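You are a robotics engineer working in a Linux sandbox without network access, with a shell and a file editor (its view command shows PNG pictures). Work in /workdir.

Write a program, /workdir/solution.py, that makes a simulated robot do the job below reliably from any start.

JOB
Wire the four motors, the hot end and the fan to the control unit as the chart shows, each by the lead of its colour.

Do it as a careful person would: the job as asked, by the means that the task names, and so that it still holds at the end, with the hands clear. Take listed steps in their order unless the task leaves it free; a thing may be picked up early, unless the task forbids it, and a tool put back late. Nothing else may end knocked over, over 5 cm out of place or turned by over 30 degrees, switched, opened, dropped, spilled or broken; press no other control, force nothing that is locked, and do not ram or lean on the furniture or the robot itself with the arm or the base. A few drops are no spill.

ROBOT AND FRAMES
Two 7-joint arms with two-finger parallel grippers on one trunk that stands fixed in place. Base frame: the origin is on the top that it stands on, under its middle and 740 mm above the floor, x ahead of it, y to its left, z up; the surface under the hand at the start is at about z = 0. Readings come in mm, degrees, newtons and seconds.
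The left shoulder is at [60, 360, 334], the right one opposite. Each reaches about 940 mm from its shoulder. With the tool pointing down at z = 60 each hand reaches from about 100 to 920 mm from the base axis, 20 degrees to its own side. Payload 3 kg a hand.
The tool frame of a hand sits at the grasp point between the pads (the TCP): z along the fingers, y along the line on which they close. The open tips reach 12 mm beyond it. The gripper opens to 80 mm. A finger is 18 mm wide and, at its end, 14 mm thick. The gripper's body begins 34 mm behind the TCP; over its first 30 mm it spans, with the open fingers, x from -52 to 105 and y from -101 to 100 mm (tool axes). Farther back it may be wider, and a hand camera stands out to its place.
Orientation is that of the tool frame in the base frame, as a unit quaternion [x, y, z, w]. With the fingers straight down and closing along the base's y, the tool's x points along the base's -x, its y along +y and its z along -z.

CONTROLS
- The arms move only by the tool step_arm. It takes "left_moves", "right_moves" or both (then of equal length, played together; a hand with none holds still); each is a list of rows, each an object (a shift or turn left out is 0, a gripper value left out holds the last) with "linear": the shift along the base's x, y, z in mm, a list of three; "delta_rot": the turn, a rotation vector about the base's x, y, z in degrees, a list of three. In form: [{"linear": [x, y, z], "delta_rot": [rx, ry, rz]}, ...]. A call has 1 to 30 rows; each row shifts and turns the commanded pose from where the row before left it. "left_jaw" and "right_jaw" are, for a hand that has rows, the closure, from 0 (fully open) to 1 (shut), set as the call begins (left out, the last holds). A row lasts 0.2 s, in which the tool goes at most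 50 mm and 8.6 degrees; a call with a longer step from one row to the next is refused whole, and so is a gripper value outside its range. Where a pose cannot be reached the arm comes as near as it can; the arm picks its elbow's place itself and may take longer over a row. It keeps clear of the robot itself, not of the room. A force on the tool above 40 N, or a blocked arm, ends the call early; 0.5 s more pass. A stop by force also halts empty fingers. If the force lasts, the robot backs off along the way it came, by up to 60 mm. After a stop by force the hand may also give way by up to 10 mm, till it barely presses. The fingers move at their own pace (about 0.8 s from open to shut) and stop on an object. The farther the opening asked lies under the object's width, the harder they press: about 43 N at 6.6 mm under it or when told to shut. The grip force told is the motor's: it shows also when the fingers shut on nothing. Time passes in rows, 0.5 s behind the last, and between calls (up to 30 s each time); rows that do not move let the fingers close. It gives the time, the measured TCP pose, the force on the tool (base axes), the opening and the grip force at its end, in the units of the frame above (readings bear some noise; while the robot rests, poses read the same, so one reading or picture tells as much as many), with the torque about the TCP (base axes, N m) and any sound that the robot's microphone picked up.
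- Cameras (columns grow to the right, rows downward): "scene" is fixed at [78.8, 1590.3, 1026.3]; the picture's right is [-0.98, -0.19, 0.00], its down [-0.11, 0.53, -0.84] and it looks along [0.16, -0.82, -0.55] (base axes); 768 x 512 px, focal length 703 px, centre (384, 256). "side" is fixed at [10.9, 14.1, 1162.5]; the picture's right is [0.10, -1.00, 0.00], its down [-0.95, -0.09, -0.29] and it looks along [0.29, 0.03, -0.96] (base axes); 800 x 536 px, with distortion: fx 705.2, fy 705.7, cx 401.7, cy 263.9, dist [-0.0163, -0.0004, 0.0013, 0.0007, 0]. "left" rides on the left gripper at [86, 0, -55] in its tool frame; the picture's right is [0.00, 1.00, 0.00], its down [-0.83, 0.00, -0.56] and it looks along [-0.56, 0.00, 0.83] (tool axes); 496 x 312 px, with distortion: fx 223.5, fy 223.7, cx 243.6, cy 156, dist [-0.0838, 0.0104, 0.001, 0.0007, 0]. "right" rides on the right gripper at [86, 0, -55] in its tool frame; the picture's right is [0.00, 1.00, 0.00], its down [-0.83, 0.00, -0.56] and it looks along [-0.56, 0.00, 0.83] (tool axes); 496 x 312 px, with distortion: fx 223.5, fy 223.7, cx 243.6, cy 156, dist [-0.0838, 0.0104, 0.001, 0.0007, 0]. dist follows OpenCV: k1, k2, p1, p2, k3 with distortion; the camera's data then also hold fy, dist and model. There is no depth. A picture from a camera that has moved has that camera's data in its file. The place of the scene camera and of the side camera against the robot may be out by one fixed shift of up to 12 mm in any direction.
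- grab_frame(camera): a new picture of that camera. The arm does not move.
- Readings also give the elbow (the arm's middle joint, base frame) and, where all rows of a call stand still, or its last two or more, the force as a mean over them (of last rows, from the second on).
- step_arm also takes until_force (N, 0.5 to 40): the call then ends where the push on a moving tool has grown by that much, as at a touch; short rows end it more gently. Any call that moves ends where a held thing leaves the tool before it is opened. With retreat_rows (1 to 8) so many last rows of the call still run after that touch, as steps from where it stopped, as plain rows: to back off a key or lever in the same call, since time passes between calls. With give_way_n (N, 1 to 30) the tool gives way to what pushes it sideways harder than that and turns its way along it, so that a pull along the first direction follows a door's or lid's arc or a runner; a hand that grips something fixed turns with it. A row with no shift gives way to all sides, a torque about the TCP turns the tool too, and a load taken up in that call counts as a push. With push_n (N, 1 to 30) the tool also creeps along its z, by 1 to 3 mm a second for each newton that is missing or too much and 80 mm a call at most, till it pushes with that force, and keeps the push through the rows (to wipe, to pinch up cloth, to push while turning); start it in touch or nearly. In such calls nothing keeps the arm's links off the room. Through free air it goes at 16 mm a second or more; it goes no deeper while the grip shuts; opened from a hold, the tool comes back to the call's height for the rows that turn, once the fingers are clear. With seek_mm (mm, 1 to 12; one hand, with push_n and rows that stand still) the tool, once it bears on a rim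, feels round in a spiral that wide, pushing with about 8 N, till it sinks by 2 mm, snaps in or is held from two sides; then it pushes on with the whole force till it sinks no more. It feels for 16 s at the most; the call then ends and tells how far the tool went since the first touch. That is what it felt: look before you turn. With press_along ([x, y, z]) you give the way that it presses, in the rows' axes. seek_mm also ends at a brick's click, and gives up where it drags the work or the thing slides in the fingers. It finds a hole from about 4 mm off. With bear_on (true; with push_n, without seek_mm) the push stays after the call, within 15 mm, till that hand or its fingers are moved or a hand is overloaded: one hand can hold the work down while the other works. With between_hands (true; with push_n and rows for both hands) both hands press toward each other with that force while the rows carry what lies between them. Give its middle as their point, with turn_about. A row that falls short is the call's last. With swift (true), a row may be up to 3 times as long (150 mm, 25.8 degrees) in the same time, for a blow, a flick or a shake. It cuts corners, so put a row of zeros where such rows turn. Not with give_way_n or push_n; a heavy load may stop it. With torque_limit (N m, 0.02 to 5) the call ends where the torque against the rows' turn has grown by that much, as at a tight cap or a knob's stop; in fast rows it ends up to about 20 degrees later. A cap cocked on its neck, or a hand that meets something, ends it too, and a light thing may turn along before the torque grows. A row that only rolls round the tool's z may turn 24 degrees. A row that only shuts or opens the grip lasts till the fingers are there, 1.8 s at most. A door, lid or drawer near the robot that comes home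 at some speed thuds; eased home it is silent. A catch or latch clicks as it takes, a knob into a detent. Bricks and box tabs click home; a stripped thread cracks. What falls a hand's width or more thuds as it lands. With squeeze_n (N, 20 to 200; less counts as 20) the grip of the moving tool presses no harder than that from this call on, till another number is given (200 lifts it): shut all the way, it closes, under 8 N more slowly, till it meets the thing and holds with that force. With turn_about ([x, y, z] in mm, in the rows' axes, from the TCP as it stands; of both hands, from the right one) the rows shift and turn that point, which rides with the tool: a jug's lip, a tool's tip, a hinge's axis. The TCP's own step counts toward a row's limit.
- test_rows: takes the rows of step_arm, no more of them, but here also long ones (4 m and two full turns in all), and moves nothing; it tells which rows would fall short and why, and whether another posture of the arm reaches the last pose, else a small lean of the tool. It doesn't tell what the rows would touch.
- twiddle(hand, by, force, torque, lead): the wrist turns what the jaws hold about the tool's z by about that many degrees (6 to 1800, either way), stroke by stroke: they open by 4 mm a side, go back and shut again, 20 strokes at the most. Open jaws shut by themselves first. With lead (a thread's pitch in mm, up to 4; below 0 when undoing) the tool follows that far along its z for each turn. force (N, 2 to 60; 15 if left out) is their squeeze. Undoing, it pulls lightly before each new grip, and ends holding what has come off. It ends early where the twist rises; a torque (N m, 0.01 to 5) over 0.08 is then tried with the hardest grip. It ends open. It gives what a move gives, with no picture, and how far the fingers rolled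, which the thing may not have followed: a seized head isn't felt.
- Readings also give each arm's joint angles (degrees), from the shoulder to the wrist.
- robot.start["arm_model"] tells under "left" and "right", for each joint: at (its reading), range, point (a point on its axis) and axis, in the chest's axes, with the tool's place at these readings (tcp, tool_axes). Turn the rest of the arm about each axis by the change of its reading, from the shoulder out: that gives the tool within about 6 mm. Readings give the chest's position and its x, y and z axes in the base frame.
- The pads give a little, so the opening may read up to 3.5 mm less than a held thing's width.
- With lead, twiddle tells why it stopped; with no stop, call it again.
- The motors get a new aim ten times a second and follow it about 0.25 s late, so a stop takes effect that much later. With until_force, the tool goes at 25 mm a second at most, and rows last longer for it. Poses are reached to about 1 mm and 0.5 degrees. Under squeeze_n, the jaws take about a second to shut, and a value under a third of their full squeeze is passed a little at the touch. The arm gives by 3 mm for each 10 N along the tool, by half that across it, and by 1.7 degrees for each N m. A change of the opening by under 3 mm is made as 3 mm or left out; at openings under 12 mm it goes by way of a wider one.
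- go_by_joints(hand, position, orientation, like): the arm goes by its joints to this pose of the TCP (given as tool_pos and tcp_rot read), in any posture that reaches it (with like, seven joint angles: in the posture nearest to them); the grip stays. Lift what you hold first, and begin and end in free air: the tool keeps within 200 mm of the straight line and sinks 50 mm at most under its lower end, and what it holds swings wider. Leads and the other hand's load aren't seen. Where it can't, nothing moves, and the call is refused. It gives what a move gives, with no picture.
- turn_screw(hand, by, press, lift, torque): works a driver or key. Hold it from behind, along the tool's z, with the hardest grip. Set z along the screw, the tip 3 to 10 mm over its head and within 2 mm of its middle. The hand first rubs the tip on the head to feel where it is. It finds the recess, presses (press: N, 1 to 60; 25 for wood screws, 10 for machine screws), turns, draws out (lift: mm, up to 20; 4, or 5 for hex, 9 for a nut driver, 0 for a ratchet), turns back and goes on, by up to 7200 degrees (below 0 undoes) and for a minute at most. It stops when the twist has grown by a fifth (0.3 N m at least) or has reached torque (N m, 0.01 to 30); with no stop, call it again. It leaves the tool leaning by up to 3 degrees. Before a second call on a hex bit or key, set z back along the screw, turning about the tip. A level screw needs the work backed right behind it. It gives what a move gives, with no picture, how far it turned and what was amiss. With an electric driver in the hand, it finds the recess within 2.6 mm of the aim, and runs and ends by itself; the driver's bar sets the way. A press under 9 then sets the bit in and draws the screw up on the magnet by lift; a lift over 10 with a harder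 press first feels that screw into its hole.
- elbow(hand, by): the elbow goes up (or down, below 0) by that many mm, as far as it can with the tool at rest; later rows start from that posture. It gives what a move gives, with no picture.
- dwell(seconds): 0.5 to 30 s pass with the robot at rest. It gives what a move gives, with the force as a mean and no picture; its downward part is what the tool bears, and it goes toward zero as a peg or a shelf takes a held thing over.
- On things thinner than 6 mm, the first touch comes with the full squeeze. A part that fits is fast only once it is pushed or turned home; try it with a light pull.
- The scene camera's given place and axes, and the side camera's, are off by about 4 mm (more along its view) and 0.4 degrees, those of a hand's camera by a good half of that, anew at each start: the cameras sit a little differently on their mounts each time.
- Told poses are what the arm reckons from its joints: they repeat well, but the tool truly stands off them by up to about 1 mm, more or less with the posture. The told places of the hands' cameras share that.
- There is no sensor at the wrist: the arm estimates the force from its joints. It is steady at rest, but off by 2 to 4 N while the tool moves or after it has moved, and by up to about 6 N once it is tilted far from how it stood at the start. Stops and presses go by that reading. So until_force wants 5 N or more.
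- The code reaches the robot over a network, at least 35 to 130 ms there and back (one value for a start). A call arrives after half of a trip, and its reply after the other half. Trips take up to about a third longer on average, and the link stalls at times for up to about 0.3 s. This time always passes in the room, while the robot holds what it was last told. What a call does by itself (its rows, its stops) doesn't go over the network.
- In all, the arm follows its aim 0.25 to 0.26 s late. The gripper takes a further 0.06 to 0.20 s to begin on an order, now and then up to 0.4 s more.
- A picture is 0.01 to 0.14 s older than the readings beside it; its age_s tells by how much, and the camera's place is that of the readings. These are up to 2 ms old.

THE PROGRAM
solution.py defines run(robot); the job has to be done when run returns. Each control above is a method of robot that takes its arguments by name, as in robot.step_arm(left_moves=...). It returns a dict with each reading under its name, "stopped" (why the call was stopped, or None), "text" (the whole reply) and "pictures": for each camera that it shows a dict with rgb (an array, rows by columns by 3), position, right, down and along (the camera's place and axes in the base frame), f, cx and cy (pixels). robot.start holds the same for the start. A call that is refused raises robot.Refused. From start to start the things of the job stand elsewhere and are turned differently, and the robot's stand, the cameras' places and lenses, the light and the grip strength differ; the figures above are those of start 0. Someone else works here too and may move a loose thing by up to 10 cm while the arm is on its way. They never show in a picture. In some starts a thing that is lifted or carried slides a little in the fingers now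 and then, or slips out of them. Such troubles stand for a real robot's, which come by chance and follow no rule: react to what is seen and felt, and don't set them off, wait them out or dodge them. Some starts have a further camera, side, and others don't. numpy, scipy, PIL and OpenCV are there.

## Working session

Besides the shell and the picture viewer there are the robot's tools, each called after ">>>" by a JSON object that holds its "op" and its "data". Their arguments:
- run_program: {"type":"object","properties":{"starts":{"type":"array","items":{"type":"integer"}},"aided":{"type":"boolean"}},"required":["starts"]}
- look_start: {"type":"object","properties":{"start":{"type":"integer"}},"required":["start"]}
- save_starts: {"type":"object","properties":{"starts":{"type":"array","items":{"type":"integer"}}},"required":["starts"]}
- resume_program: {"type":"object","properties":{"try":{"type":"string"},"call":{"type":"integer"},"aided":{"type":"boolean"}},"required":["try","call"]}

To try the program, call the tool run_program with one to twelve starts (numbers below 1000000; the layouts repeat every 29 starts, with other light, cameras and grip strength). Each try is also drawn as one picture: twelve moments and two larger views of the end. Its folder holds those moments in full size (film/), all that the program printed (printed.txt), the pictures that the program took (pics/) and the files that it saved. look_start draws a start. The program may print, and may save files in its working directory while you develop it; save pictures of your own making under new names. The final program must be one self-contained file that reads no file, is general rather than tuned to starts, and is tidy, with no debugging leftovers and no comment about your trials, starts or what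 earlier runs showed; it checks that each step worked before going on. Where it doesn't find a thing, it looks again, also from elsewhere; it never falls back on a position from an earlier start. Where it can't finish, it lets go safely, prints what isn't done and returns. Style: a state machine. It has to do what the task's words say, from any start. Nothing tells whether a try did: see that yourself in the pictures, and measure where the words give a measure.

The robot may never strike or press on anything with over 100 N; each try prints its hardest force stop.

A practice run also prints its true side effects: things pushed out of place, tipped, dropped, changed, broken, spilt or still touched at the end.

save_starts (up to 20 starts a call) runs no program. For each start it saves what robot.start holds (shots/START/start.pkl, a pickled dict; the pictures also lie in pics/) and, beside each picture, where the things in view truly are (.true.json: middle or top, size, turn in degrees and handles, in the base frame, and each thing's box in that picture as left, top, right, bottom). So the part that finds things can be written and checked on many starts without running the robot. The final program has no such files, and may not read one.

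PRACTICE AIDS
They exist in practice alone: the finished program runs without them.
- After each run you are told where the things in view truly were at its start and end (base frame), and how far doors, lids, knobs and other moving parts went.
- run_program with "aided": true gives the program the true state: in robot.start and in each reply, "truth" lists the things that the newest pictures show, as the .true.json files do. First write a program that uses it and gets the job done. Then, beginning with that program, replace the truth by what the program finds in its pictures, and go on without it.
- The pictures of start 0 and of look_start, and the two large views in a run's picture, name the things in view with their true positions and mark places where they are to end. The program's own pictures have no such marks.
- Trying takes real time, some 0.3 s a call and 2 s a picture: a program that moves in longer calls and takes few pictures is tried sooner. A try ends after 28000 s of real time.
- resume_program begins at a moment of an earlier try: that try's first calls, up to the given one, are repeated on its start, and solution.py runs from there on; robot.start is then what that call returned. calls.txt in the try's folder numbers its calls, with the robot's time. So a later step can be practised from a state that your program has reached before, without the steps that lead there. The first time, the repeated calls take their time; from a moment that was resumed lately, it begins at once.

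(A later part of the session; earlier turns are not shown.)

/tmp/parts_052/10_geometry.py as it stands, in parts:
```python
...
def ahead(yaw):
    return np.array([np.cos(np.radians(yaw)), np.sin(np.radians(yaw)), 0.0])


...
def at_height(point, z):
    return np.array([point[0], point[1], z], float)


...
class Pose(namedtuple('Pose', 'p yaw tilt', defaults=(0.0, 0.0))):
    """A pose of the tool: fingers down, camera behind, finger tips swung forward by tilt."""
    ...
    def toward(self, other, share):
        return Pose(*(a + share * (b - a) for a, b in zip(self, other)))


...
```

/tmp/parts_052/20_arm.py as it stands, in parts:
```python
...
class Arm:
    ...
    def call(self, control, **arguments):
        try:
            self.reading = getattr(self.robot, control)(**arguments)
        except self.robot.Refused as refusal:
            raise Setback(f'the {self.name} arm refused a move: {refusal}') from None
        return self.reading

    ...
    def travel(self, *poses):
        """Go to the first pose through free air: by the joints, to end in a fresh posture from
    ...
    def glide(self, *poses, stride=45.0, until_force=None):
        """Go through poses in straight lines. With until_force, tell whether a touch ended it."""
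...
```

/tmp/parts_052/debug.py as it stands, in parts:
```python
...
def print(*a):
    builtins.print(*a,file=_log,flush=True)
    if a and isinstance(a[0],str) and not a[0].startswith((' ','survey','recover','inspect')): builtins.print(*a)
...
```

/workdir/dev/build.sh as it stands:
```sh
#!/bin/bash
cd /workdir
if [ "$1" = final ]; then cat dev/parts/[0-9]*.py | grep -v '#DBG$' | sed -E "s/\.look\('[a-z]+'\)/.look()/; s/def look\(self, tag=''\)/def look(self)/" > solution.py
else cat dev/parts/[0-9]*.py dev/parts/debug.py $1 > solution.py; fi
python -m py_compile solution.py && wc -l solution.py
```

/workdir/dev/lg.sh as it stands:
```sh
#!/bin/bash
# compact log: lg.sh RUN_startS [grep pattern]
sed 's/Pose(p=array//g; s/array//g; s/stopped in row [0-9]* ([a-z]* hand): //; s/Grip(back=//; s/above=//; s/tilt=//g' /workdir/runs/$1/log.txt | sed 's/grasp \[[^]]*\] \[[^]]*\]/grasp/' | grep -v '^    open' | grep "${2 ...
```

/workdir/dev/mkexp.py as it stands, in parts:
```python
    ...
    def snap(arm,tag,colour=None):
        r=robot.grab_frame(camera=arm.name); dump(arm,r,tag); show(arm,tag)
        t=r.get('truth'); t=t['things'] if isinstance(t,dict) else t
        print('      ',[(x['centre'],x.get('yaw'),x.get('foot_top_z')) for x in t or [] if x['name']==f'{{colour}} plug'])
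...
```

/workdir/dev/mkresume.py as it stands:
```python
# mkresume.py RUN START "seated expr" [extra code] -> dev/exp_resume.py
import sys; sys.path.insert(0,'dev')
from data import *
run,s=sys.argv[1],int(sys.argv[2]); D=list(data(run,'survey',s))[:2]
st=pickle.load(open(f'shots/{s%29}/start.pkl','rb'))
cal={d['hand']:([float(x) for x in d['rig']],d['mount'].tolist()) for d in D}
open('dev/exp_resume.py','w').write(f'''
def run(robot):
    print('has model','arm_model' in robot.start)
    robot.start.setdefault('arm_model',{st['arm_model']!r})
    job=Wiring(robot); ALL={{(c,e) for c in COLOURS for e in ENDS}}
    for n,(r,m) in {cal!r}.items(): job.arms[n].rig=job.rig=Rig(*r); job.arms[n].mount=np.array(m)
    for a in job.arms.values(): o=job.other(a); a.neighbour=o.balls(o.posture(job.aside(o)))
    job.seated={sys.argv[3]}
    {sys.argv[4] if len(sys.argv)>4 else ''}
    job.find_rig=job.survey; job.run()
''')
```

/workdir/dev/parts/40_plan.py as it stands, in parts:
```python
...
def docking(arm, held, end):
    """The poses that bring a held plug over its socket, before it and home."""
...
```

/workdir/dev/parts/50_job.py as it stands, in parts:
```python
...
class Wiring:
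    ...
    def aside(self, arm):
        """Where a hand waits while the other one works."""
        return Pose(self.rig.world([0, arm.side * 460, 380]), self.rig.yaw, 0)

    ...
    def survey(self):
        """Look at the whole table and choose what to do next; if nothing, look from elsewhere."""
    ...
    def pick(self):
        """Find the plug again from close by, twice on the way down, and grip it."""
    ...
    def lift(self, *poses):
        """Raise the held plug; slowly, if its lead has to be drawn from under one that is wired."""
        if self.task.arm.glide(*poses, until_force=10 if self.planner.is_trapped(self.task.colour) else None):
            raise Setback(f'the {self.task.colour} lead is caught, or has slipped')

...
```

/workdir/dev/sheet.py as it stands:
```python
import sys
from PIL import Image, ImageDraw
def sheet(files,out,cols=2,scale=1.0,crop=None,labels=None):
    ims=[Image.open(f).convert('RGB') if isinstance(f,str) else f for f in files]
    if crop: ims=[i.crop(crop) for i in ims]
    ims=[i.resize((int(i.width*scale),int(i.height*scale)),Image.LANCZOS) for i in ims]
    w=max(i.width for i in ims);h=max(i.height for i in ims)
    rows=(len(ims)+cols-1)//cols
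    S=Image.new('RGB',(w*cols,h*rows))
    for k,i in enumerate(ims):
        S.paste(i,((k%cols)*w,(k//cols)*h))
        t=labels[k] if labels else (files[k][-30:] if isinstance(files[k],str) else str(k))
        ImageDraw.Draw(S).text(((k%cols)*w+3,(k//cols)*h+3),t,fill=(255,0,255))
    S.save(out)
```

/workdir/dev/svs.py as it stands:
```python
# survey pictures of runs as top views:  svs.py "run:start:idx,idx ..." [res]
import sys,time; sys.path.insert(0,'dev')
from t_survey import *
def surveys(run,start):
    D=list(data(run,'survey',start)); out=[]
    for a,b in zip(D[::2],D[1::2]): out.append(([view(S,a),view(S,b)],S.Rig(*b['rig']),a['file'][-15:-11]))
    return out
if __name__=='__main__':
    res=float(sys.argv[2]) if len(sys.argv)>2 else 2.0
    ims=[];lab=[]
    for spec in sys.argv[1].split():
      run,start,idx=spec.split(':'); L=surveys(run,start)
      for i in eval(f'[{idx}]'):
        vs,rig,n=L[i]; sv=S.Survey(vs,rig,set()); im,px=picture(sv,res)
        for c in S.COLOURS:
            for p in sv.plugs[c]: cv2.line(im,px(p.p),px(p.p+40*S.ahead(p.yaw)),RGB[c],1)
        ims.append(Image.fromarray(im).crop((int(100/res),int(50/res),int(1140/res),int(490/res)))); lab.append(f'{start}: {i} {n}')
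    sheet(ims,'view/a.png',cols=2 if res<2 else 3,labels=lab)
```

```bash
cd /workdir; dev/lg.sh 053_start339 'plan\|Setback\|aside\|unplugged\|^survey\|grasp' 150 | sed 's/ 9, 10.3.*26)//; s/F \[.*\] w/w/' | head -130
```

```text
survey t 193.4 real 0 d 0 seated 3
  plan right purple unit -1000 (([246.,  83.]), 170.0) 2, 10.3, 0, opening=26) None
    grasp [249.5  85.7  18.1] 164.7 -1.4 w 10.4  
Setback: the jaws stopped at 10.4 mm, not at the width of a purple plug that lies flat
  aside ([330.4, 157.7,  15.5]), yaw=120.00000000000003, -1.4087059148273788)
survey t 218.4 real 27 d 4 seated 3
  plan right purple unit -975 (([328., 160.]), 140.0) 2, 11.5, 0, opening=26) None
    grasp [329.8 161.5  19.4] 128.9 1.0 w 10.4  
Setback: the jaws stopped at 10.4 mm, not at the width of a purple plug that lies flat
  aside ([330.2, 187.9,  17.3]), yaw=120.0, 1.0250722113796895)
survey t 245.4 real 54 d 8 seated 3
  plan right purple unplug -1040 (([ 455., -111.]), 0.03424657134537299) 8, 10.3, 12.0, opening=21) [323.  158.7   5.5]
    unplugged [ 423.  -110.5   47.1] -0.2 11.8 w 15.2  pop
survey t 302.4 real 126 d 12 seated 3
  plan right purple unit -1000 (([346., 142.]), 140.0) 2, 10.3, 0, opening=26) None
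    grasp [347.7 143.1  18.4] 133.5 1.0 w 10.4  
Setback: the jaws stopped at 10.4 mm, not at the width of a purple plug that lies flat
  aside ([330.6, 187.2,  15.6]), yaw=120.0, 1.0977134638435462)
survey t 329.7 real 154 d 16 seated 3
  plan right purple unit -855 (([331., 180.]), 120.0) 2, 11.5, 0, opening=26) None
    grasp [333.  180.3  20.2] 119.5 1.9 w 10.4  
Setback: the jaws stopped at 10.4 mm, not at the width of a purple plug that lies flat
  aside ([295.2, 157.9,  17.1]), yaw=120.0, 1.9064260355260374)
survey t 355.8 real 187 d 20 seated 3
  plan right purple unplug -1040 (([ 455., -111.]), 0.03424657134537299) 8, 10.3, 12.0, opening=21) [353.6 166.4   5.5]
    unplugged [ 422.7 -110.8   47.1] 0.1 11.7 w 15.2  pop
survey t 411.6 real 267 d 24 seated 3
  plan right purple unit -200 (([357., 167.]), 120.0) 2, 10.3, 0, opening=26) None
    grasp [360.  166.4  19.4] 118.2 1.1 w 10.4  
Setback: the jaws stopped at 10.4 mm, not at the width of a purple plug that lies flat
  aside ([330.5, 187.3,  16. ]), yaw=120.0, 1.0223545281239996)
survey t 438.0 real 296 d 28 seated 3
  plan right purple unit -55 (([329., 182.]), 120.0) 2, 11.5, 0, opening=26) None
    grasp [331.1 182.   19.1] 120.0 2.3 w 10.4  
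Setback: the jaws stopped at 10.4 mm, not at the width of a purple plug that lies flat
  aside ([295.4, 157.5,  17. ]), yaw=120.0, 2.1032992504914048)
survey t 464.0 real 330 d 32 seated 3
  plan right purple unplug -240 (([ 455., -111.]), 0.03424657134537299) 8, 10.3, 12.0, opening=21) [293.  147.5   5.5]
    unplugged [ 422.9 -110.    47.7] 0.2 11.9 w 15.2  pop
survey t 519.4 real 420 d 36 seated 3
  plan left red device 320 (([369., 529.]), 70.0) 2, 10.3, 0, opening=26) [323.2 -80.2   5.5]
    grasp [368.9 530.1  16.2] 68.4 0.4 w 15.2  
survey t 576.5 real 516 d 42 seated 4
  plan left red unit -1000 (([289., -57.]), -70.0) 2, 10.3, 0, opening=26) None
    grasp [286.2 -52.4  16.4] -71.8 -3.6 w 15.2  
survey t 610.2 real 559 d 48 seated 5
  plan left green sweep 488 None None None
survey t 629.1 real 577 d 50 seated 5
  plan left blue pull 239 (([360., 340.]), 81.06161995644862) 0, 10.5, 0, opening=16) None
survey t 672.5 real 651 d 53 seated 5
  plan left blue device 304 (([327.,  23.]), -50.0) 2, 10.3, 0, opening=26) [323.1  -0.2   5.5]
    grasp [325.   27.8  15.2] -56.2 -0.6 w 15.2  
survey t 726.1 real 738 d 59 seated 6
  plan left blue unit -575 (([284.,   2.]), -130.0) 2, 11.5, 0, opening=26) None
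Setback: the fingers came down on something at the blue plug
survey t 743.8 real 755 d 63 seated 6
  plan left blue unit -465 (([284.,   2.]), -130.0) 2, 11.5, 0, opening=26) None
Setback: the fingers came down on something at the blue plug
survey t 761.8 real 771 d 67 seated 6
  plan left blue unplug -540 (([455., 269.]), -0.12336904468531033) 8, 10.3, 0.0, opening=21) [210.1  64.1   5.5]
    unplugged [423.3 269.8  46.3] -0.2 0.1 w 15.2  pop
survey t 815.9 real 855 d 71 seated 6
  plan left blue unit -1000 (([204.,  73.]), -170.0) 2, 10.3, 0, opening=26) None
    grasp [208.3  78.6  17.2] -164.3 -1.4 w 15.2  
survey t 852.1 real 898 d 77 seated 7
  plan right yellow device 367 (([207., -46.]), 100.0) 2, 10.3, 0, opening=26) [323.1  78.7   5.5]
    grasp [207.8 -47.7  15.6] 95.3 0.1 w 15.2  
survey t 910.5 real 964 d 83 seated 8
  plan right yellow unit -975 (([301.,  50.]), 70.0) 2, 11.5, 0, opening=26) None
    grasp [297.4  51.9  16.8] 70.8 -0.5 w 15.2  
survey t 943.8 real 1004 d 89 seated 9
  plan left green device 434 (([265.,  13.]), -120.0) 2, 10.3, 0, opening=26) [222.9 133.2   5.5]
    grasp [265.1  19.5  18.6] -110.2 -4.4 w 15.2  
survey t 1000.8 real 1079 d 95 seated 10
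  plan right green pull -835 (([215., 129.]), -100.0) 0, 10.5, 0, opening=26) None
survey t 1036.5 real 1118 d 98 seated 10
  plan left green unit -1000 (([294.,  62.]), -110.0) 2, 10.3, 0, opening=26) None
    grasp [292.9  68.1  19.2] -111.2 -6.2 w 15.2  
survey t 1072.8 real 1162 d 104 seated 11
  plan right purple unit 745 (([324., 165.]), 140.0) 2, 11.5, 0, opening=26) None
Setback: the fingers came down on something at the purple plug
survey t 1092.0 real 1184 d 108 seated 11
  plan right purple unit 855 (([322., 160.]), 140.0) 2, 11.5, 0, opening=26) None
    grasp [327.2 160.9  20.4] 133.2 -4.4 w 10.4  
Setback: the jaws stopped at 10.4 mm, not at the width of a purple plug that lies flat
Setback: the right arm did not arrive: out of reach
```

```bash
cd /workdir; python dev/svs.py "053:339:3,6,9,20,23,24" 1.6 2>&1 | tail -3; tail -12 runs/053_start339/log.txt | cut -c1-250; tail -12 runs/053_start339/calls.txt | cut -c1-200
```

```text
Setback: the fingers came down on something at the purple plug
recover t 1089.8 real 1179 d 108 seated 11
survey t 1092.0 real 1184 d 108 seated 11
  options [(855, 'purple', 'r', 'unit'), (860, 'purple', 'r', 'unplug')]
  plan right purple unit 855 (array([322., 160.]), 140.0) Grip(back=2, above=11.5, tilt=0, opening=26) None
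  plug [324.6 162.1   8.3] [133.  -4.   1.] 0.53
    grasp [ 64.  37.  -1. 116.  -8.  28. -63.] [ 66.8  37.3  -3.3 116.3  -4.   28.  -65.7] [327.2 160.9  20.4] 133.2 -4.4 F [0.5, 0.0, 1.4] w 10.4  
Setback: the jaws stopped at 10.4 mm, not at the width of a purple plug that lies flat
recover t 1110.0 real 1201 d 112 seated 11
Setback: the right arm did not arrive: out of reach
finish t 1112.6 real 1212 d 112 seated 11
Not done: purple lead at the control unit
585 1104.4 s grab_frame
586 1106.0 s step_arm
587 1106.1 s grab_frame
588 1107.3 s step_arm
589 1109.0 s step_arm
590 1110.0 s step_arm
591 1111.4 s step_arm
592 1112.6 s step_arm
593 1113.6 s step_arm
594 1114.4 s go_by_joints
595 1115.5 s step_arm
596 1118.2 s go_by_joints
```

View /workdir/view/a.png

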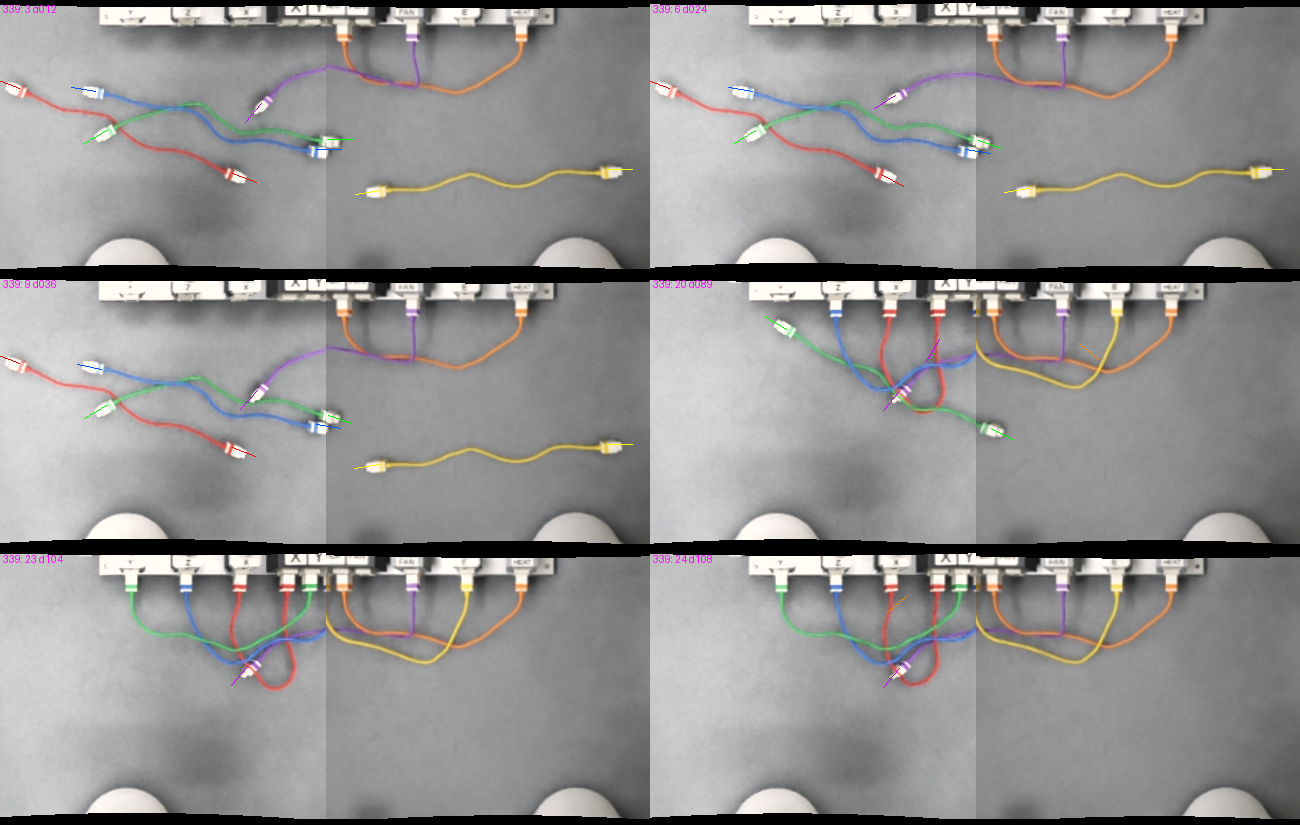

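```bash
cd /workdir; ls runs/051_start339 runs/052_start339 | head -70; cat runs/051_start339/log.txt | cut -c1-160 | head -30; cat dev/pv.py dev/mkexp.py; cat /tmp/head.py
```

```text
runs/051_start339:
calls.txt
d000_survey.pkl
d001_survey.pkl
d002_high.pkl
d003_low.pkl
d004_held.pkl
d005_start.pkl
d006_up.pkl
d007_up.pkl
d008_up.pkl
d009_up.pkl
d010_up.pkl
d011_up.pkl
d012_hang.pkl
d013_lay.pkl
d014_lay.pkl
d015_lay.pkl
d016_lay.pkl
d017_lay.pkl
film
film.png
log.txt
pics
printed.txt
solution.py

runs/052_start339:
calls.txt
d000_hang.pkl
d001_hang.pkl
d002_hang.pkl
d003_hang.pkl
d004_hang.pkl
d005_hang.pkl
d006_hang.pkl
d007_hang.pkl
film
film.png
log.txt
pics
printed.txt
solution.py
  options [(41, 'purple', 'r', 'device'), (71, 'red', 'l', 'device'), (314, 'blue', 'l', 'device'), (353, 'yellow', 'r', 'device'), (428, 'green', 'l', 'sweep')
  plan right purple device 41 (array([ 435., -396.]), -90.0) Grip(back=9, above=10.3, tilt=9, opening=26)
  plug [ 434.3 -392.9    5.3] [-92.  -0.   0.] 0.68
    grasp [ 24.  22. -23. 157.  -4.   3.  99.] [ 20.4  21.7 -21.5 156.6 -13.2   3.5 105.3] [ 434.8 -384.2   15.6] -92.0 8.7 F [-0.3, -1.5, 0.2] w 15.2  
  held [  7.1  -0.1 -11.6] [ 0.1 -0.1 -0.2] [-0.1 -9.3] 0.56 15.2 [-0.6, -0.3, -2.7]
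path [(array([ 461., -204.,  450.]), -74), (array([274.,  57., 450.]), -32), (array([289.,  44., 340.]), -35), (array([355., -18., 270.]), -43), (array([421., -
    start [ 434.3 -383.3  125.9] -91.8 8.3 F [-0.6, -0.3, -2.7] w 15.2  
    up [ 438.8 -353.4  179.4] -88.7 7.1 F [0.2, -0.9, -1.2] w 15.2  
    up [ 442.6 -323.4  234.1] -85.6 5.3 F [-0.4, -1.1, -2.3] w 15.2  
    up [ 448.  -293.2  287.9] -83.2 4.5 F [-0.6, -1.7, -1.5] w 15.2  
    up [ 452.  -264.1  341.7] -79.2 2.3 F [0.2, -1.1, -1.7] w 15.2  
    up [ 456.4 -233.5  395.9] -76.8 1.8 F [0.4, -1.2, -1.0] w 15.2  
    up [ 460.9 -204.2  450.9] -73.9 -0.2 F [-0.4, -0.7, -1.0] w 15.2  
    hang [274.5  57.6 449.5] -32.3 0.4 F [-1.0, -1.9, -0.6] w 15.2  
    lay [288.3  44.3 340.6] -34.3 -0.4 F [-0.4, -0.7, 0.2] w 15.2  
    lay [355.  -18.  269.4] -42.9 -0.1 F [0.1, 0.4, -0.8] w 15.2  
    lay [420.9 -79.1 159.4] -43.3 0.1 F [0.0, 1.0, 0.4] w 15.2  
    lay [ 420.6 -110.8  101.7] 0.5 12.1 F [-1.4, -1.0, 0.4] w 15.2  
    lay [ 422.3 -111.1   46. ] -0.3 11.8 F [1.2, -1.0, 0.0] w 15.2  
# raw pictures of a run: pv.py RUN_startS "i,j,k" [scale] [crop]
import sys,glob,pickle; sys.path.insert(0,'dev')
from sheet import *
fs=[glob.glob(f'runs/{sys.argv[1]}/d{i:03d}_*.pkl')[0] for i in eval(sys.argv[2])]
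sc=float(sys.argv[3]) if len(sys.argv)>3 else 1; crop=eval(sys.argv[4]) if len(sys.argv)>4 else None
ims=[Image.fromarray(pickle.load(open(f,'rb'))['pic']['rgb']) for f in fs]
w=(crop[2]-crop[0] if crop else 496)*sc
sheet(ims,'view/a.png',cols=max(1,min(len(ims),int(1560//w))),scale=sc,crop=crop,labels=[f.split('/')[-1][:-4] for f in fs])
# mkexp.py RUN START bodyfile -> dev/exp_resume.py ; body runs with job, L, R, robot, snap
import sys,textwrap; sys.path.insert(0,'dev')
from data import *
run,s=sys.argv[1],int(sys.argv[2]); D=list(data(run,'survey',s))[:2]
st=pickle.load(open(f'shots/{s%29}/start.pkl','rb'))
cal={d['hand']:([float(x) for x in d['rig']],d['mount'].tolist()) for d in D}
open('dev/exp_resume.py','w').write(f'''
def run(robot):
    robot.start.setdefault('arm_model',{st['arm_model']!r})
    job=Wiring(robot); ALL={{(c,e) for c in COLOURS for e in ENDS}}; L,R=job.arms.values()
    for n,(r,m) in {cal!r}.items(): job.arms[n].rig=job.rig=Rig(*r); job.arms[n].mount=np.array(m)
    for a in job.arms.values(): o=job.other(a); a.neighbour=o.balls(o.posture(job.aside(o)))
    def snap(arm,tag,colour=None):
        r=robot.grab_frame(camera=arm.name); dump(arm,r,tag); show(arm,tag)
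        t=r.get('truth'); t=t['things'] if isinstance(t,dict) else t
        print('      ',[(x['centre'],x.get('yaw'),x.get('foot_top_z')) for x in t or [] if x['name']==f'{{colour}} plug'])
'''+textwrap.indent(open(sys.argv[3]).read(),'    '))
job.seated={('orange','device'),('orange','unit'),('purple','device')}
C='purple'; seat=job.rig.seat(C,'device'); A=R
def find():
    for arm in job.innermost_first():
        if np.linalg.norm(arm.pose.p-job.lookout(arm).p)>5: arm.travel(job.lookout(arm))
    sv=Survey([a.look('survey') for a in (L,R)],job.rig,job.seated)
    return sv.plugs[C][0]
def take(plug):
    L.travel(job.aside(L)); g=Grip(2,10.5,0)
    A.grip(26); A.travel(*approach(A,plug,g)); v=[A.look('high')]
    plug=fit_plug(v,spot_again(v[0],plug) or plug); d=approach(A,plug,g); A.glide(*d[:2]); v.append(A.look('low')); plug=fit_plug(v,plug)
    d=approach(A,plug,g); A.glide(d[2]); A.lower(d[3]); w=A.grip(0)
    print('TAKE',plug.p.round(),round(plug.yaw),'pitch',round(plug.pitch),'roll',round(plug.roll),round(plug.match,2),'w',w)
    A.glide(d[2],d[0]); return w
def lay(angle,radius,yaw):
    p=at_height(seat+radius*ahead(angle),17)-2*ahead(yaw); rest=Pose(p,yaw)
    path=[A.outward(rest.shifted(70*UP)),rest.shifted(25*UP),rest]
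    ok=A.can_glide(A.joints,[A.pose]+path)
    print('LAY',angle,radius,yaw,p.round(),ok)
    if not ok: print('   ',why(A,[A.pose]+path,4,A.joints)); return False
    A.glide(*path[:-1]); A.lower(path[-1]); A.grip(26); A.look('laid'); job.withdraw(A); return True
def stretch(force=6):
    way=turn(140,25)@[1,0,0]
    near=Pose(seat+320*way+8*UP,140,15); far=near.shifted(110*way)
    A.glide(near,stride=30)
    hit=A.glide(far,stride=2,until_force=force)
    A.glide(near)
def air(by,z,wait=0):
    p=Pose(np.array([352.,170,110]),100); A.glide(p); ax=ahead(100)
    def roll(by):
        n=int(abs(by)/7.5)+1; A.play([{'delta_rot':(ax*by/n).tolist()}]*n)
    roll(by)
    A.play([{'linear':[0,0,(z-110)/20]}]*20,until_force=9); print('AIR',by,z,A.read('tool_pos'),A.reading['stopped'])
    A.grip(28); A.look('open')
    back=-A.axes[:,2]*30
    A.play([{'linear':(back/3+[0,0,5]).tolist()}]*3); A.play([{'linear':[0,0,20]}]*3); roll(-by)
    A.look('left')
    if wait: A.call('dwell',seconds=wait); A.call('dwell',seconds=wait); A.look('waited')
def wring(by,wait=1):
    way=turn(140,25)@[1,0,0]
    near=Pose(seat+320*way+8*UP,140,20); far=near.shifted(110*way)
    A.glide(near,stride=30)
    hit=A.glide(far,stride=2,until_force=6); p=A.pose.p; ax=(p-8*UP-seat)/np.linalg.norm(p-8*UP-seat)
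    def roll(by):
        n=int(abs(by)/7.5)+1; A.play([{'delta_rot':(ax*by/n).tolist()}]*n)
    roll(by); A.call('dwell',seconds=wait); print('WRING',by,A.read('ft_force'),A.reading['stopped'],A.reading.get('heard'),A.joints,A.read('elbow')); A.look('wrung')
    A.play([{'linear':(-ax*20).tolist()}]*5); roll(-by)
```

```bash
cd /workdir; python dev/pv.py 051_start339 "5,6,7,8,9,10,11,12,13,14,15,16" 1.0 "(0,0,390,312)"
```

```text
(no output)
```

View /workdir/view/a.png

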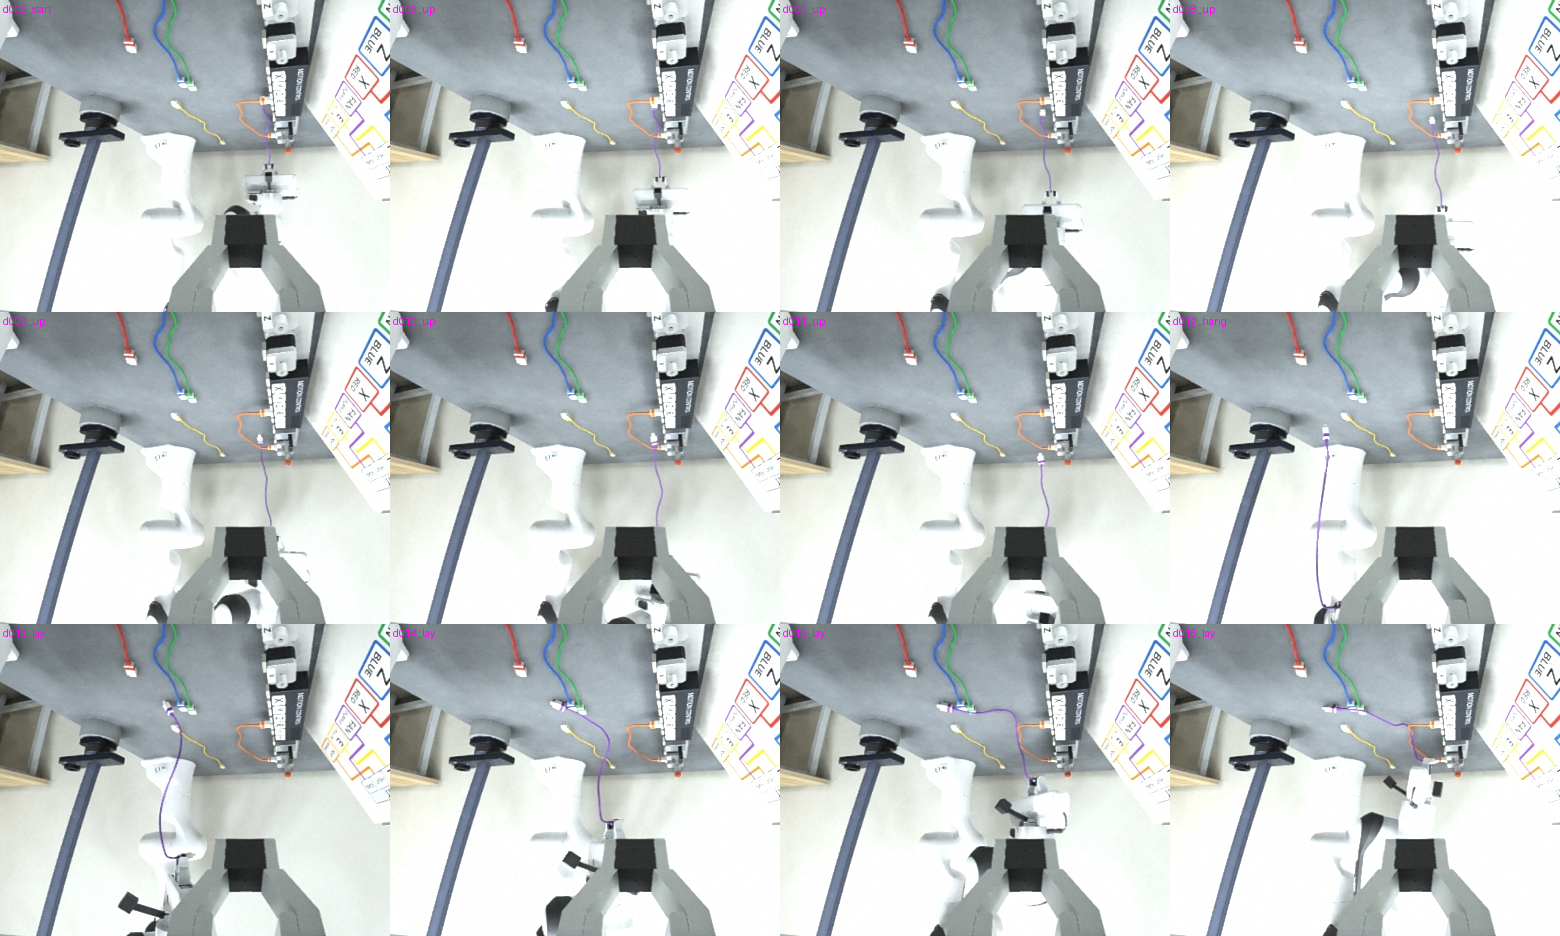

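```bash
cd /workdir; python dev/mkresume.py 041 339 "{('orange','device'),('orange','unit')}" "job.MOST_TASKS=2"; dev/build.sh dev/exp_resume.py
```

```text
1485 solution.py
```

>>> {"op": "resume_program", "data": {"try": "041_start339", "call": 85, "aided": true}}

```text
start 339: the program ran to its end; ended at 237 s after 50 calls; force stops 0; side effects: none; picture: runs/054_start339/film.png
truly, at the start (base frame, mm): red lead middle [302.0, 361.0, 3.0]; red plug middle [234.0, 191.0, 6.0], turned 158.0 degrees; red plug middle [369.0, 531.0, 6.0], turned -22.0 degrees; green lead middle [371.0, 225.0, 3.0]; green plug middle [396.0, 46.0, 6.0], turned -177.0 degrees; green plug middle [302.0, 391.0, 6.0], turned 31.0 degrees; blue lead middle [351.0, 237.0, 4.0]; blue plug middle [316.0, 59.0, 6.0], turned 171.0 degrees; blue plug middle [365.0, 418.0, 6.0], turned 5.0 degrees; yellow lead middle [223.0, -228.0, 3.0]; yellow plug middle [239.0, -410.0, 6.0], turned -175.0 degrees; yellow plug middle [208.0, -46.0, 6.0], turned 5.0 degrees; orange lead middle [289.0, -220.0, 3.0]; orange plug middle [279.0, -403.0, 6.0], turned 177.0 degrees; orange plug middle [299.0, -37.0, 6.0], turned -3.0 degrees; purple lead middle [440.0, -210.0, 3.0]
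truly, at the end (base frame, mm): red lead middle [302.0, 361.0, 3.0]; red plug middle [234.0, 191.0, 6.0], turned 158.0 degrees; red plug middle [369.0, 531.0, 6.0], turned -22.0 degrees; green lead middle [318.0, 217.0, 3.0]; green plug middle [288.0, 39.0, 6.0], turned 174.0 degrees; green plug middle [302.0, 391.0, 6.0], turned 31.0 degrees; blue lead middle [315.0, 233.0, 4.0]; blue plug middle [272.0, 57.0, 6.0], turned 175.0 degrees; blue plug middle [365.0, 408.0, 6.0], turned -10.0 degrees; yellow lead middle [223.0, -228.0, 3.0]; yellow plug middle [239.0, -410.0, 6.0], turned -175.0 degrees; yellow plug middle [208.0, -46.0, 6.0], turned 5.0 degrees; orange lead middle [387.0, -136.0, 20.0]; orange plug middle [454.0, -8.0, 36.0], turned -89.0 degrees; orange plug middle [454.0, -270.0, 36.0], turned -90.0 degrees; purple lead middle [391.0, 8.0, 30.0]
has model True
Setback: the jaws stopped at 10.4 mm, not at the width of a purple plug that lies flat
finish t 229.7 real 146 d 12 seated 3
Not done: red lead at the motor X, red lead at the control unit, green lead at the motor Y, green lead at the control unit, blue lead at the motor Z, blue lead at the control unit, yellow lead at the motor E, yellow lead at the control unit, purple lead at the control unit
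```

```bash
cd /workdir; dev/lg.sh 054_start339 'plan\|Setback\|aside\|unplugged\|^survey\|grasp\|  plug' 150 | sed 's/ 9, 10.3.*26)//; s/F \[.*\] w/w/' | head -30
```

```text
survey t 134.9 real 1 d 0 seated 2
  plan right purple device 58 (([ 435., -395.]), -90.0) [323.  158.7   5.5]
  plug [ 434.4 -392.5    5.9] [-92.  -1.   0.] 0.69
    grasp [ 434.  -383.6   16.6] -91.6 8.8 w 15.2  
survey t 196.4 real 108 d 6 seated 3
  plan right purple unit -880 (([320., 112.]), 160.0) 2, 10.3, 0, opening=26) None
  plug [323.9 114.4  11.1] [164. -13.  -0.] 0.57
    grasp [325.8 113.4  21.1] 164.3 -6.0 w 10.4  
Setback: the jaws stopped at 10.4 mm, not at the width of a purple plug that lies flat
  aside ([330.5, 157.4,  15.5]), yaw=120.00000000000003, -6.048392832164685)
survey t 225.0 real 141 d 10 seated 3
  plan right purple unit -975 (([328., 158.]), 130.0) 2, 11.5, 0, opening=26) None
```

```bash
cd /workdir; cat > /tmp/body.py <<'E'
job.seated={('orange','device'),('orange','unit')}
C='purple'; A=R
job.survey(); t=job.task; print(t.colour,t.kind,t.landing)
L.travel(job.aside(L)); job.pick(); job.lift(t.path[0]); A.glide(t.path[1]); A.call('dwell',seconds=1.5)
land=t.landing
def spy(yaw,dist,z,tilt,target):
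    p=Pose(at_height(target-dist*ahead(yaw),z),yaw,tilt); L.neighbour=np.zeros((0,4)); L.travel(p); return p
print('path',[(p.p.round(),round(p.yaw)) for p in t.path])
spy(-90,150,130,15,land+45*ahead(-64)); snap(L,'hang'); snap(A,'own')
over=t.path[1]
for d in (-26,-56,34):
    A.glide(over._replace(yaw=-64+d)); A.call('dwell',seconds=1.5); snap(L,f'yaw{d}')
A.glide(over); A.call('dwell',seconds=1.5)
a,b,c,d=t.path[1:]
for pose in [a.toward(b,0.6),b,b.toward(c,0.3),b.toward(c,0.6),c,c.toward(d,0.5),d]+docking(A,job.held,'device')[:2]:
    A.glide(pose,stride=30); snap(L,'lay')
E
python dev/mkexp.py 041 339 /tmp/body.py; dev/build.sh dev/exp_resume.py
```

```text
1501 solution.py
```

>>> {"op": "resume_program", "data": {"try": "041_start339", "call": 85, "aided": true}}

```text
start 339: the program crashed; ended at 174 s after 16 calls; force stops 0; side effects: rig purple lead a is still touched; picture: runs/055_start339/film.png
truly, at the start (base frame, mm): red lead middle [302.0, 361.0, 3.0]; red plug middle [234.0, 191.0, 6.0], turned 158.0 degrees; red plug middle [369.0, 531.0, 6.0], turned -22.0 degrees; green lead middle [371.0, 225.0, 3.0]; green plug middle [396.0, 46.0, 6.0], turned -177.0 degrees; green plug middle [302.0, 391.0, 6.0], turned 31.0 degrees; blue lead middle [351.0, 237.0, 4.0]; blue plug middle [316.0, 59.0, 6.0], turned 171.0 degrees; blue plug middle [365.0, 418.0, 6.0], turned 5.0 degrees; yellow lead middle [223.0, -228.0, 3.0]; yellow plug middle [239.0, -410.0, 6.0], turned -175.0 degrees; yellow plug middle [208.0, -46.0, 6.0], turned 5.0 degrees; orange lead middle [289.0, -220.0, 3.0]; orange plug middle [279.0, -403.0, 6.0], turned 177.0 degrees; orange plug middle [299.0, -37.0, 6.0], turned -3.0 degrees; purple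 lead middle [440.0, -210.0, 3.0]
truly, at the end (base frame, mm): red lead middle [302.0, 361.0, 3.0]; red plug middle [234.0, 191.0, 6.0], turned 158.0 degrees; red plug middle [369.0, 531.0, 6.0], turned -22.0 degrees; green lead middle [318.0, 217.0, 3.0]; green plug middle [288.0, 39.0, 6.0], turned 174.0 degrees; green plug middle [302.0, 391.0, 6.0], turned 31.0 degrees; blue lead middle [315.0, 233.0, 4.0]; blue plug middle [272.0, 57.0, 6.0], turned 175.0 degrees; blue plug middle [365.0, 408.0, 6.0], turned -10.0 degrees; yellow lead middle [223.0, -228.0, 3.0]; yellow plug middle [239.0, -410.0, 6.0], turned -175.0 degrees; yellow plug middle [208.0, -46.0, 6.0], turned 5.0 degrees; orange lead middle [386.0, -137.0, 23.0]; orange plug middle [454.0, -9.0, 36.0], turned -89.0 degrees; orange plug middle [454.0, -270.0, 36.0], turned -90.0 degrees; purple lead middle [318.0, 120.0, 290.0]
purple wire [323.  158.7   5.5]
path [(array([ 461., -206.,  450.]), -74), (array([354.,  96., 450.]), -38), (array([363.,  78., 340.]), -40), (array([402.,  -3., 270.]), -49), (array([442., -84., 160.]), -59)]
Traceback (most recent call last):
  File "solution.py", line 1494, in run
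    spy(-90,150,130,15,land+45*ahead(-64)); snap(L,'hang'); snap(A,'own')
    ~~~^^^^^^^^^^^^^^^^^^^^^^^^^^^^^^^^^^^
  File "solution.py", line 1492, in spy
    p=Pose(at_height(target-dist*ahead(yaw),z),yaw,tilt); L.neighbour=np.zeros((0,4)); L.travel(p); return p
                                                                                       ~~~~~~~~^^^
  File "solution.py", line 322, in travel
    self.check_arrival(pose)
    ~~~~~~~~~~~~~~~~~~^^^^^^
  File "solution.py", line 311, in check_arrival
    raise Setback(f'the {self.name} arm did not arrive: {self.reading["stopped"] or "out of reach"}')
<run_path>.Setback: the left arm did not arrive: out of reach
```

```bash
cd /workdir; grep -v '^       ' runs/055_start339/log.txt | cut -c1-200 | tail -18;  python dev/pv.py 055_start339 "5,7,8,9,10,11,12,13,14,15,17,18" 1.3 "(100,0,400,230)"
```

```text
  options [(58, 'purple', 'r', 'device'), (71, 'red', 'l', 'device'), (314, 'blue', 'l', 'device'), (345, 'yellow', 'r', 'device'), (431, 'green', 'l', 'sweep'), (646, 'green', 'l', 'device')]
  plan right purple device 58 (array([ 435., -395.]), -90.0) Grip(back=9, above=10.3, tilt=9, opening=26) [323.  158.7   5.5]
purple wire [323.  158.7   5.5]
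  plug [ 434.5 -392.5    6.1] [-92.  -0.  -0.] 0.69
    grasp [ 23.  22. -22. 157.  -5.   4.  99.] [ 20.4  21.5 -21.5 156.6 -13.3   3.7 105.6] [ 435.1 -383.9   16.5] -91.6 8.4 F [-0.4, -1.5, -0.5] w 15.2  
  held [  6.7   0.1 -12.3] [-0.2  0.1 -0.8] [ 0.3 -9.9] 0.54 15.2 [-0.8, -0.8, -2.6]
path [(array([ 461., -206.,  450.]), -74), (array([354.,  96., 450.]), -38), (array([363.,  78., 340.]), -40), (array([402.,  -3., 270.]), -49), (array([442., -84., 160.]), -59)]
  travel fallback left Pose(p=array([463.8, 498.9, 380. ]), yaw=-0.2290682222906959, tilt=0.11436222494837474) Pose(p=array([342.8, 268.2, 130. ]), yaw=-90, tilt=15)Traceback (most recent call last):
  File "/workdir/dev/pv.py", line 4, in <module>
    fs=[glob.glob(f'runs/{sys.argv[1]}/d{i:03d}_*.pkl')[0] for i in eval(sys.argv[2])]
        ~~~~~~~~~~~~~~~~~~~~~~~~~~~~~~~~~~~~~~~~~~~~~~~^^^
IndexError: list index out of range
```

View /workdir/view/a.png

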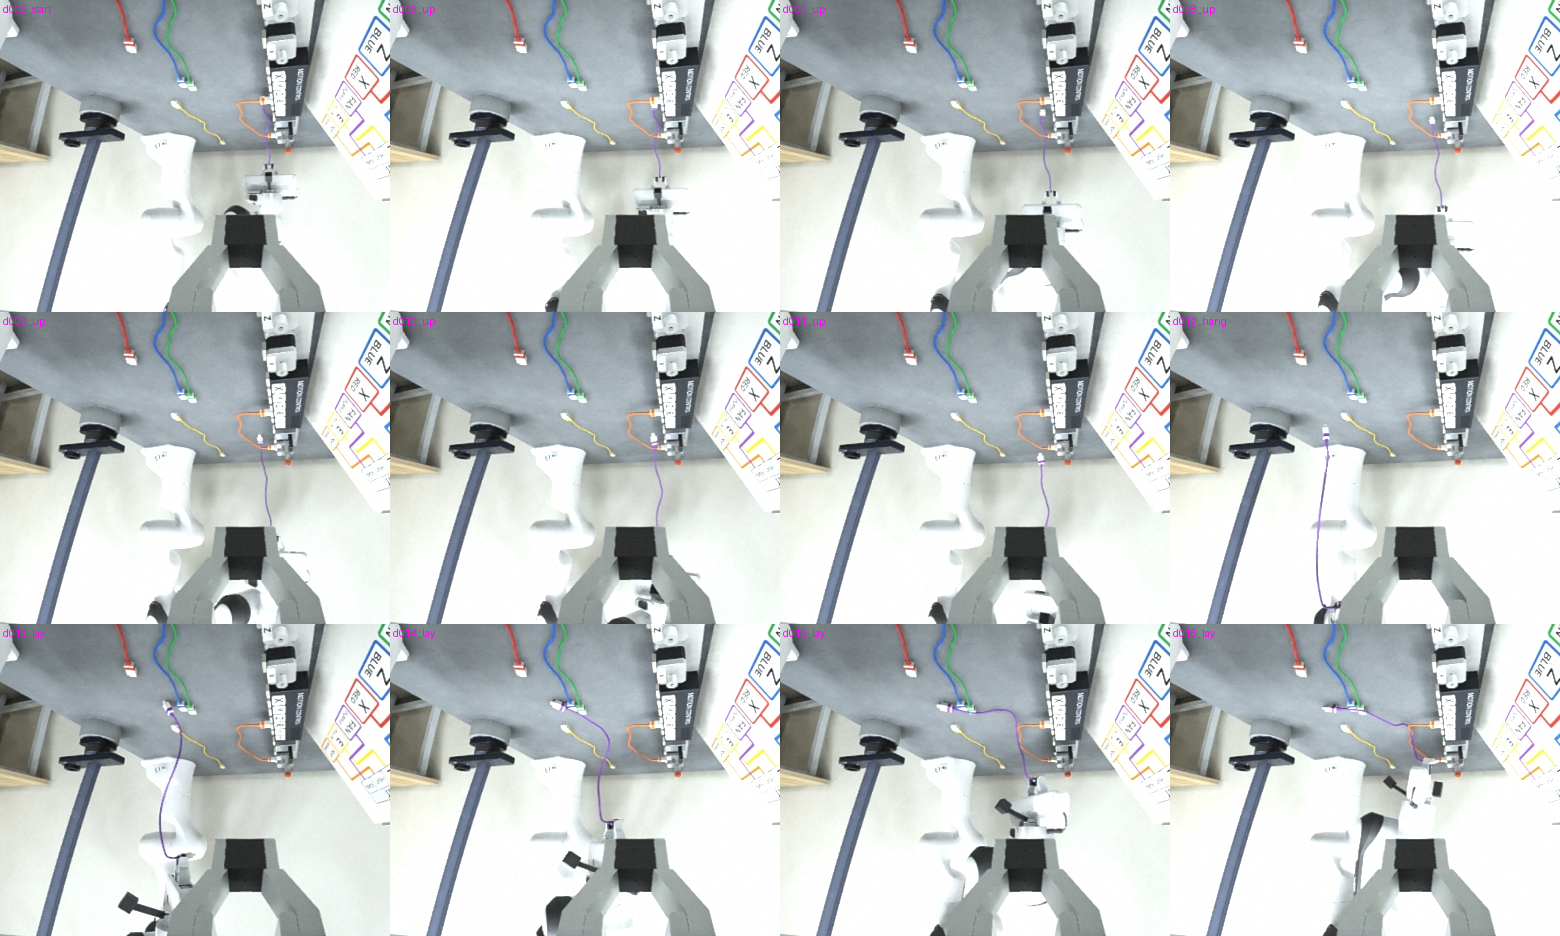

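```bash
cd /workdir; cat > /tmp/body.py <<'E'
job.seated={('orange','device'),('orange','unit')}
C='purple'; A=R
job.survey(); t=job.task
L.travel(job.aside(L)); job.pick(); job.lift(t.path[0])
spot=np.array([370.,0,470])
def over(yaw): return Pose(spot+40*ahead(yaw),yaw)
A.glide(over(0)); L.neighbour=np.zeros((0,4))
L.travel(Pose(np.array([370.,110,125]),-90,8))
for y in (-45,-22,0,22,45,68,90):
    A.glide(over(y)); A.call('dwell',seconds=2); snap(L,f'yaw{y}')
A.glide(over(0))
E
python dev/mkexp.py 041 339 /tmp/body.py; dev/build.sh dev/exp_resume.py
```

```text
1496 solution.py
```

>>> {"op": "resume_program", "data": {"try": "041_start339", "call": 85, "aided": true}}

```text
start 339: the program ran to its end; ended at 208 s after 38 calls; force stops 0; side effects: rig purple lead a is still touched; picture: runs/056_start339/film.png
truly, at the start (base frame, mm): red lead middle [302.0, 361.0, 3.0]; red plug middle [234.0, 191.0, 6.0], turned 158.0 degrees; red plug middle [369.0, 531.0, 6.0], turned -22.0 degrees; green lead middle [371.0, 225.0, 3.0]; green plug middle [396.0, 46.0, 6.0], turned -177.0 degrees; green plug middle [302.0, 391.0, 6.0], turned 31.0 degrees; blue lead middle [351.0, 237.0, 4.0]; blue plug middle [316.0, 59.0, 6.0], turned 171.0 degrees; blue plug middle [365.0, 418.0, 6.0], turned 5.0 degrees; yellow lead middle [223.0, -228.0, 3.0]; yellow plug middle [239.0, -410.0, 6.0], turned -175.0 degrees; yellow plug middle [208.0, -46.0, 6.0], turned 5.0 degrees; orange lead middle [289.0, -220.0, 3.0]; orange plug middle [279.0, -403.0, 6.0], turned 177.0 degrees; orange plug middle [299.0, -37.0, 6.0], turned -3.0 degrees; purple lead middle [440.0, -210.0, 3.0]
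truly, at the end (base frame, mm): red lead middle [302.0, 361.0, 3.0]; red plug middle [234.0, 191.0, 6.0], turned 158.0 degrees; red plug middle [369.0, 531.0, 6.0], turned -22.0 degrees; green lead middle [318.0, 217.0, 3.0]; green plug middle [288.0, 39.0, 6.0], turned 174.0 degrees; green plug middle [302.0, 391.0, 6.0], turned 31.0 degrees; blue lead middle [315.0, 233.0, 4.0]; blue plug middle [272.0, 57.0, 6.0], turned 175.0 degrees; blue plug middle [365.0, 408.0, 6.0], turned -10.0 degrees; yellow lead middle [223.0, -228.0, 3.0]; yellow plug middle [239.0, -410.0, 6.0], turned -175.0 degrees; yellow plug middle [208.0, -46.0, 6.0], turned 5.0 degrees; orange lead middle [386.0, -137.0, 23.0]; orange plug middle [454.0, -9.0, 36.0], turned -89.0 degrees; orange plug middle [454.0, -270.0, 36.0], turned -90.0 degrees; purple lead middle [366.0, -5.0, 312.0]
```

```bash
cd /workdir; rm -f view/a.png; python dev/pv.py 056_start339 "5,6,7,8,9,10,11" 1.4 "(165,60,320,260)"
```

```text
(no output)
```

View /workdir/view/a.png

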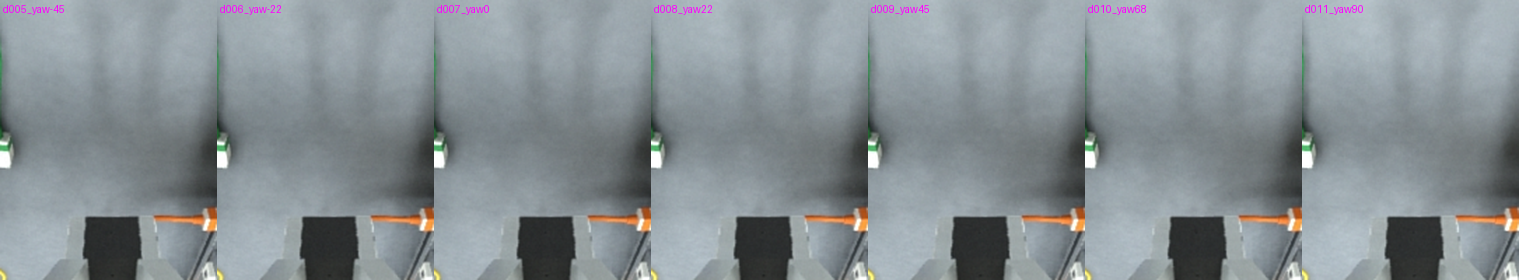

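```bash
cd /workdir; cat > /tmp/body.py <<'E'
job.seated={('orange','device'),('orange','unit')}
C='purple'; A=R
job.survey(); t=job.task
L.travel(job.aside(L)); job.pick(); job.lift(t.path[0])
spot=np.array([430.,-20,540])
def over(yaw): return Pose(spot+40*ahead(yaw),yaw)
A.glide(over(0)); L.neighbour=np.zeros((0,4))
L.travel(Pose(np.array([430.,90,250]),-90,30)); L.glide(Pose(np.array([430.,45,250]),-90,42))
for y in (-45,-22,0,22,45,68,90):
    A.glide(over(y)); A.call('dwell',seconds=2); snap(L,f'yaw{y}')
A.glide(over(0))
E
python dev/mkexp.py 041 339 /tmp/body.py; dev/build.sh dev/exp_resume.py
```

```text
1496 solution.py
```

>>> {"op": "resume_program", "data": {"try": "041_start339", "call": 85, "aided": true}}

```text
start 339: the program ran to its end; ended at 209 s after 39 calls; force stops 0; side effects: rig purple lead a is still touched; picture: runs/057_start339/film.png
truly, at the start (base frame, mm): red lead middle [302.0, 361.0, 3.0]; red plug middle [234.0, 191.0, 6.0], turned 158.0 degrees; red plug middle [369.0, 531.0, 6.0], turned -22.0 degrees; green lead middle [371.0, 225.0, 3.0]; green plug middle [396.0, 46.0, 6.0], turned -177.0 degrees; green plug middle [302.0, 391.0, 6.0], turned 31.0 degrees; blue lead middle [351.0, 237.0, 4.0]; blue plug middle [316.0, 59.0, 6.0], turned 171.0 degrees; blue plug middle [365.0, 418.0, 6.0], turned 5.0 degrees; yellow lead middle [223.0, -228.0, 3.0]; yellow plug middle [239.0, -410.0, 6.0], turned -175.0 degrees; yellow plug middle [208.0, -46.0, 6.0], turned 5.0 degrees; orange lead middle [289.0, -220.0, 3.0]; orange plug middle [279.0, -403.0, 6.0], turned 177.0 degrees; orange plug middle [299.0, -37.0, 6.0], turned -3.0 degrees; purple lead middle [440.0, -210.0, 3.0]
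truly, at the end (base frame, mm): red lead middle [302.0, 361.0, 3.0]; red plug middle [234.0, 191.0, 6.0], turned 158.0 degrees; red plug middle [369.0, 531.0, 6.0], turned -22.0 degrees; green lead middle [318.0, 217.0, 3.0]; green plug middle [288.0, 39.0, 6.0], turned 174.0 degrees; green plug middle [302.0, 391.0, 6.0], turned 31.0 degrees; blue lead middle [315.0, 233.0, 4.0]; blue plug middle [272.0, 57.0, 6.0], turned 175.0 degrees; blue plug middle [365.0, 408.0, 6.0], turned -10.0 degrees; yellow lead middle [223.0, -228.0, 3.0]; yellow plug middle [239.0, -410.0, 6.0], turned -175.0 degrees; yellow plug middle [208.0, -46.0, 6.0], turned 5.0 degrees; orange lead middle [386.0, -137.0, 23.0]; orange plug middle [454.0, -9.0, 36.0], turned -89.0 degrees; orange plug middle [454.0, -270.0, 36.0], turned -90.0 degrees; purple lead middle [426.0, -26.0, 381.0]
```

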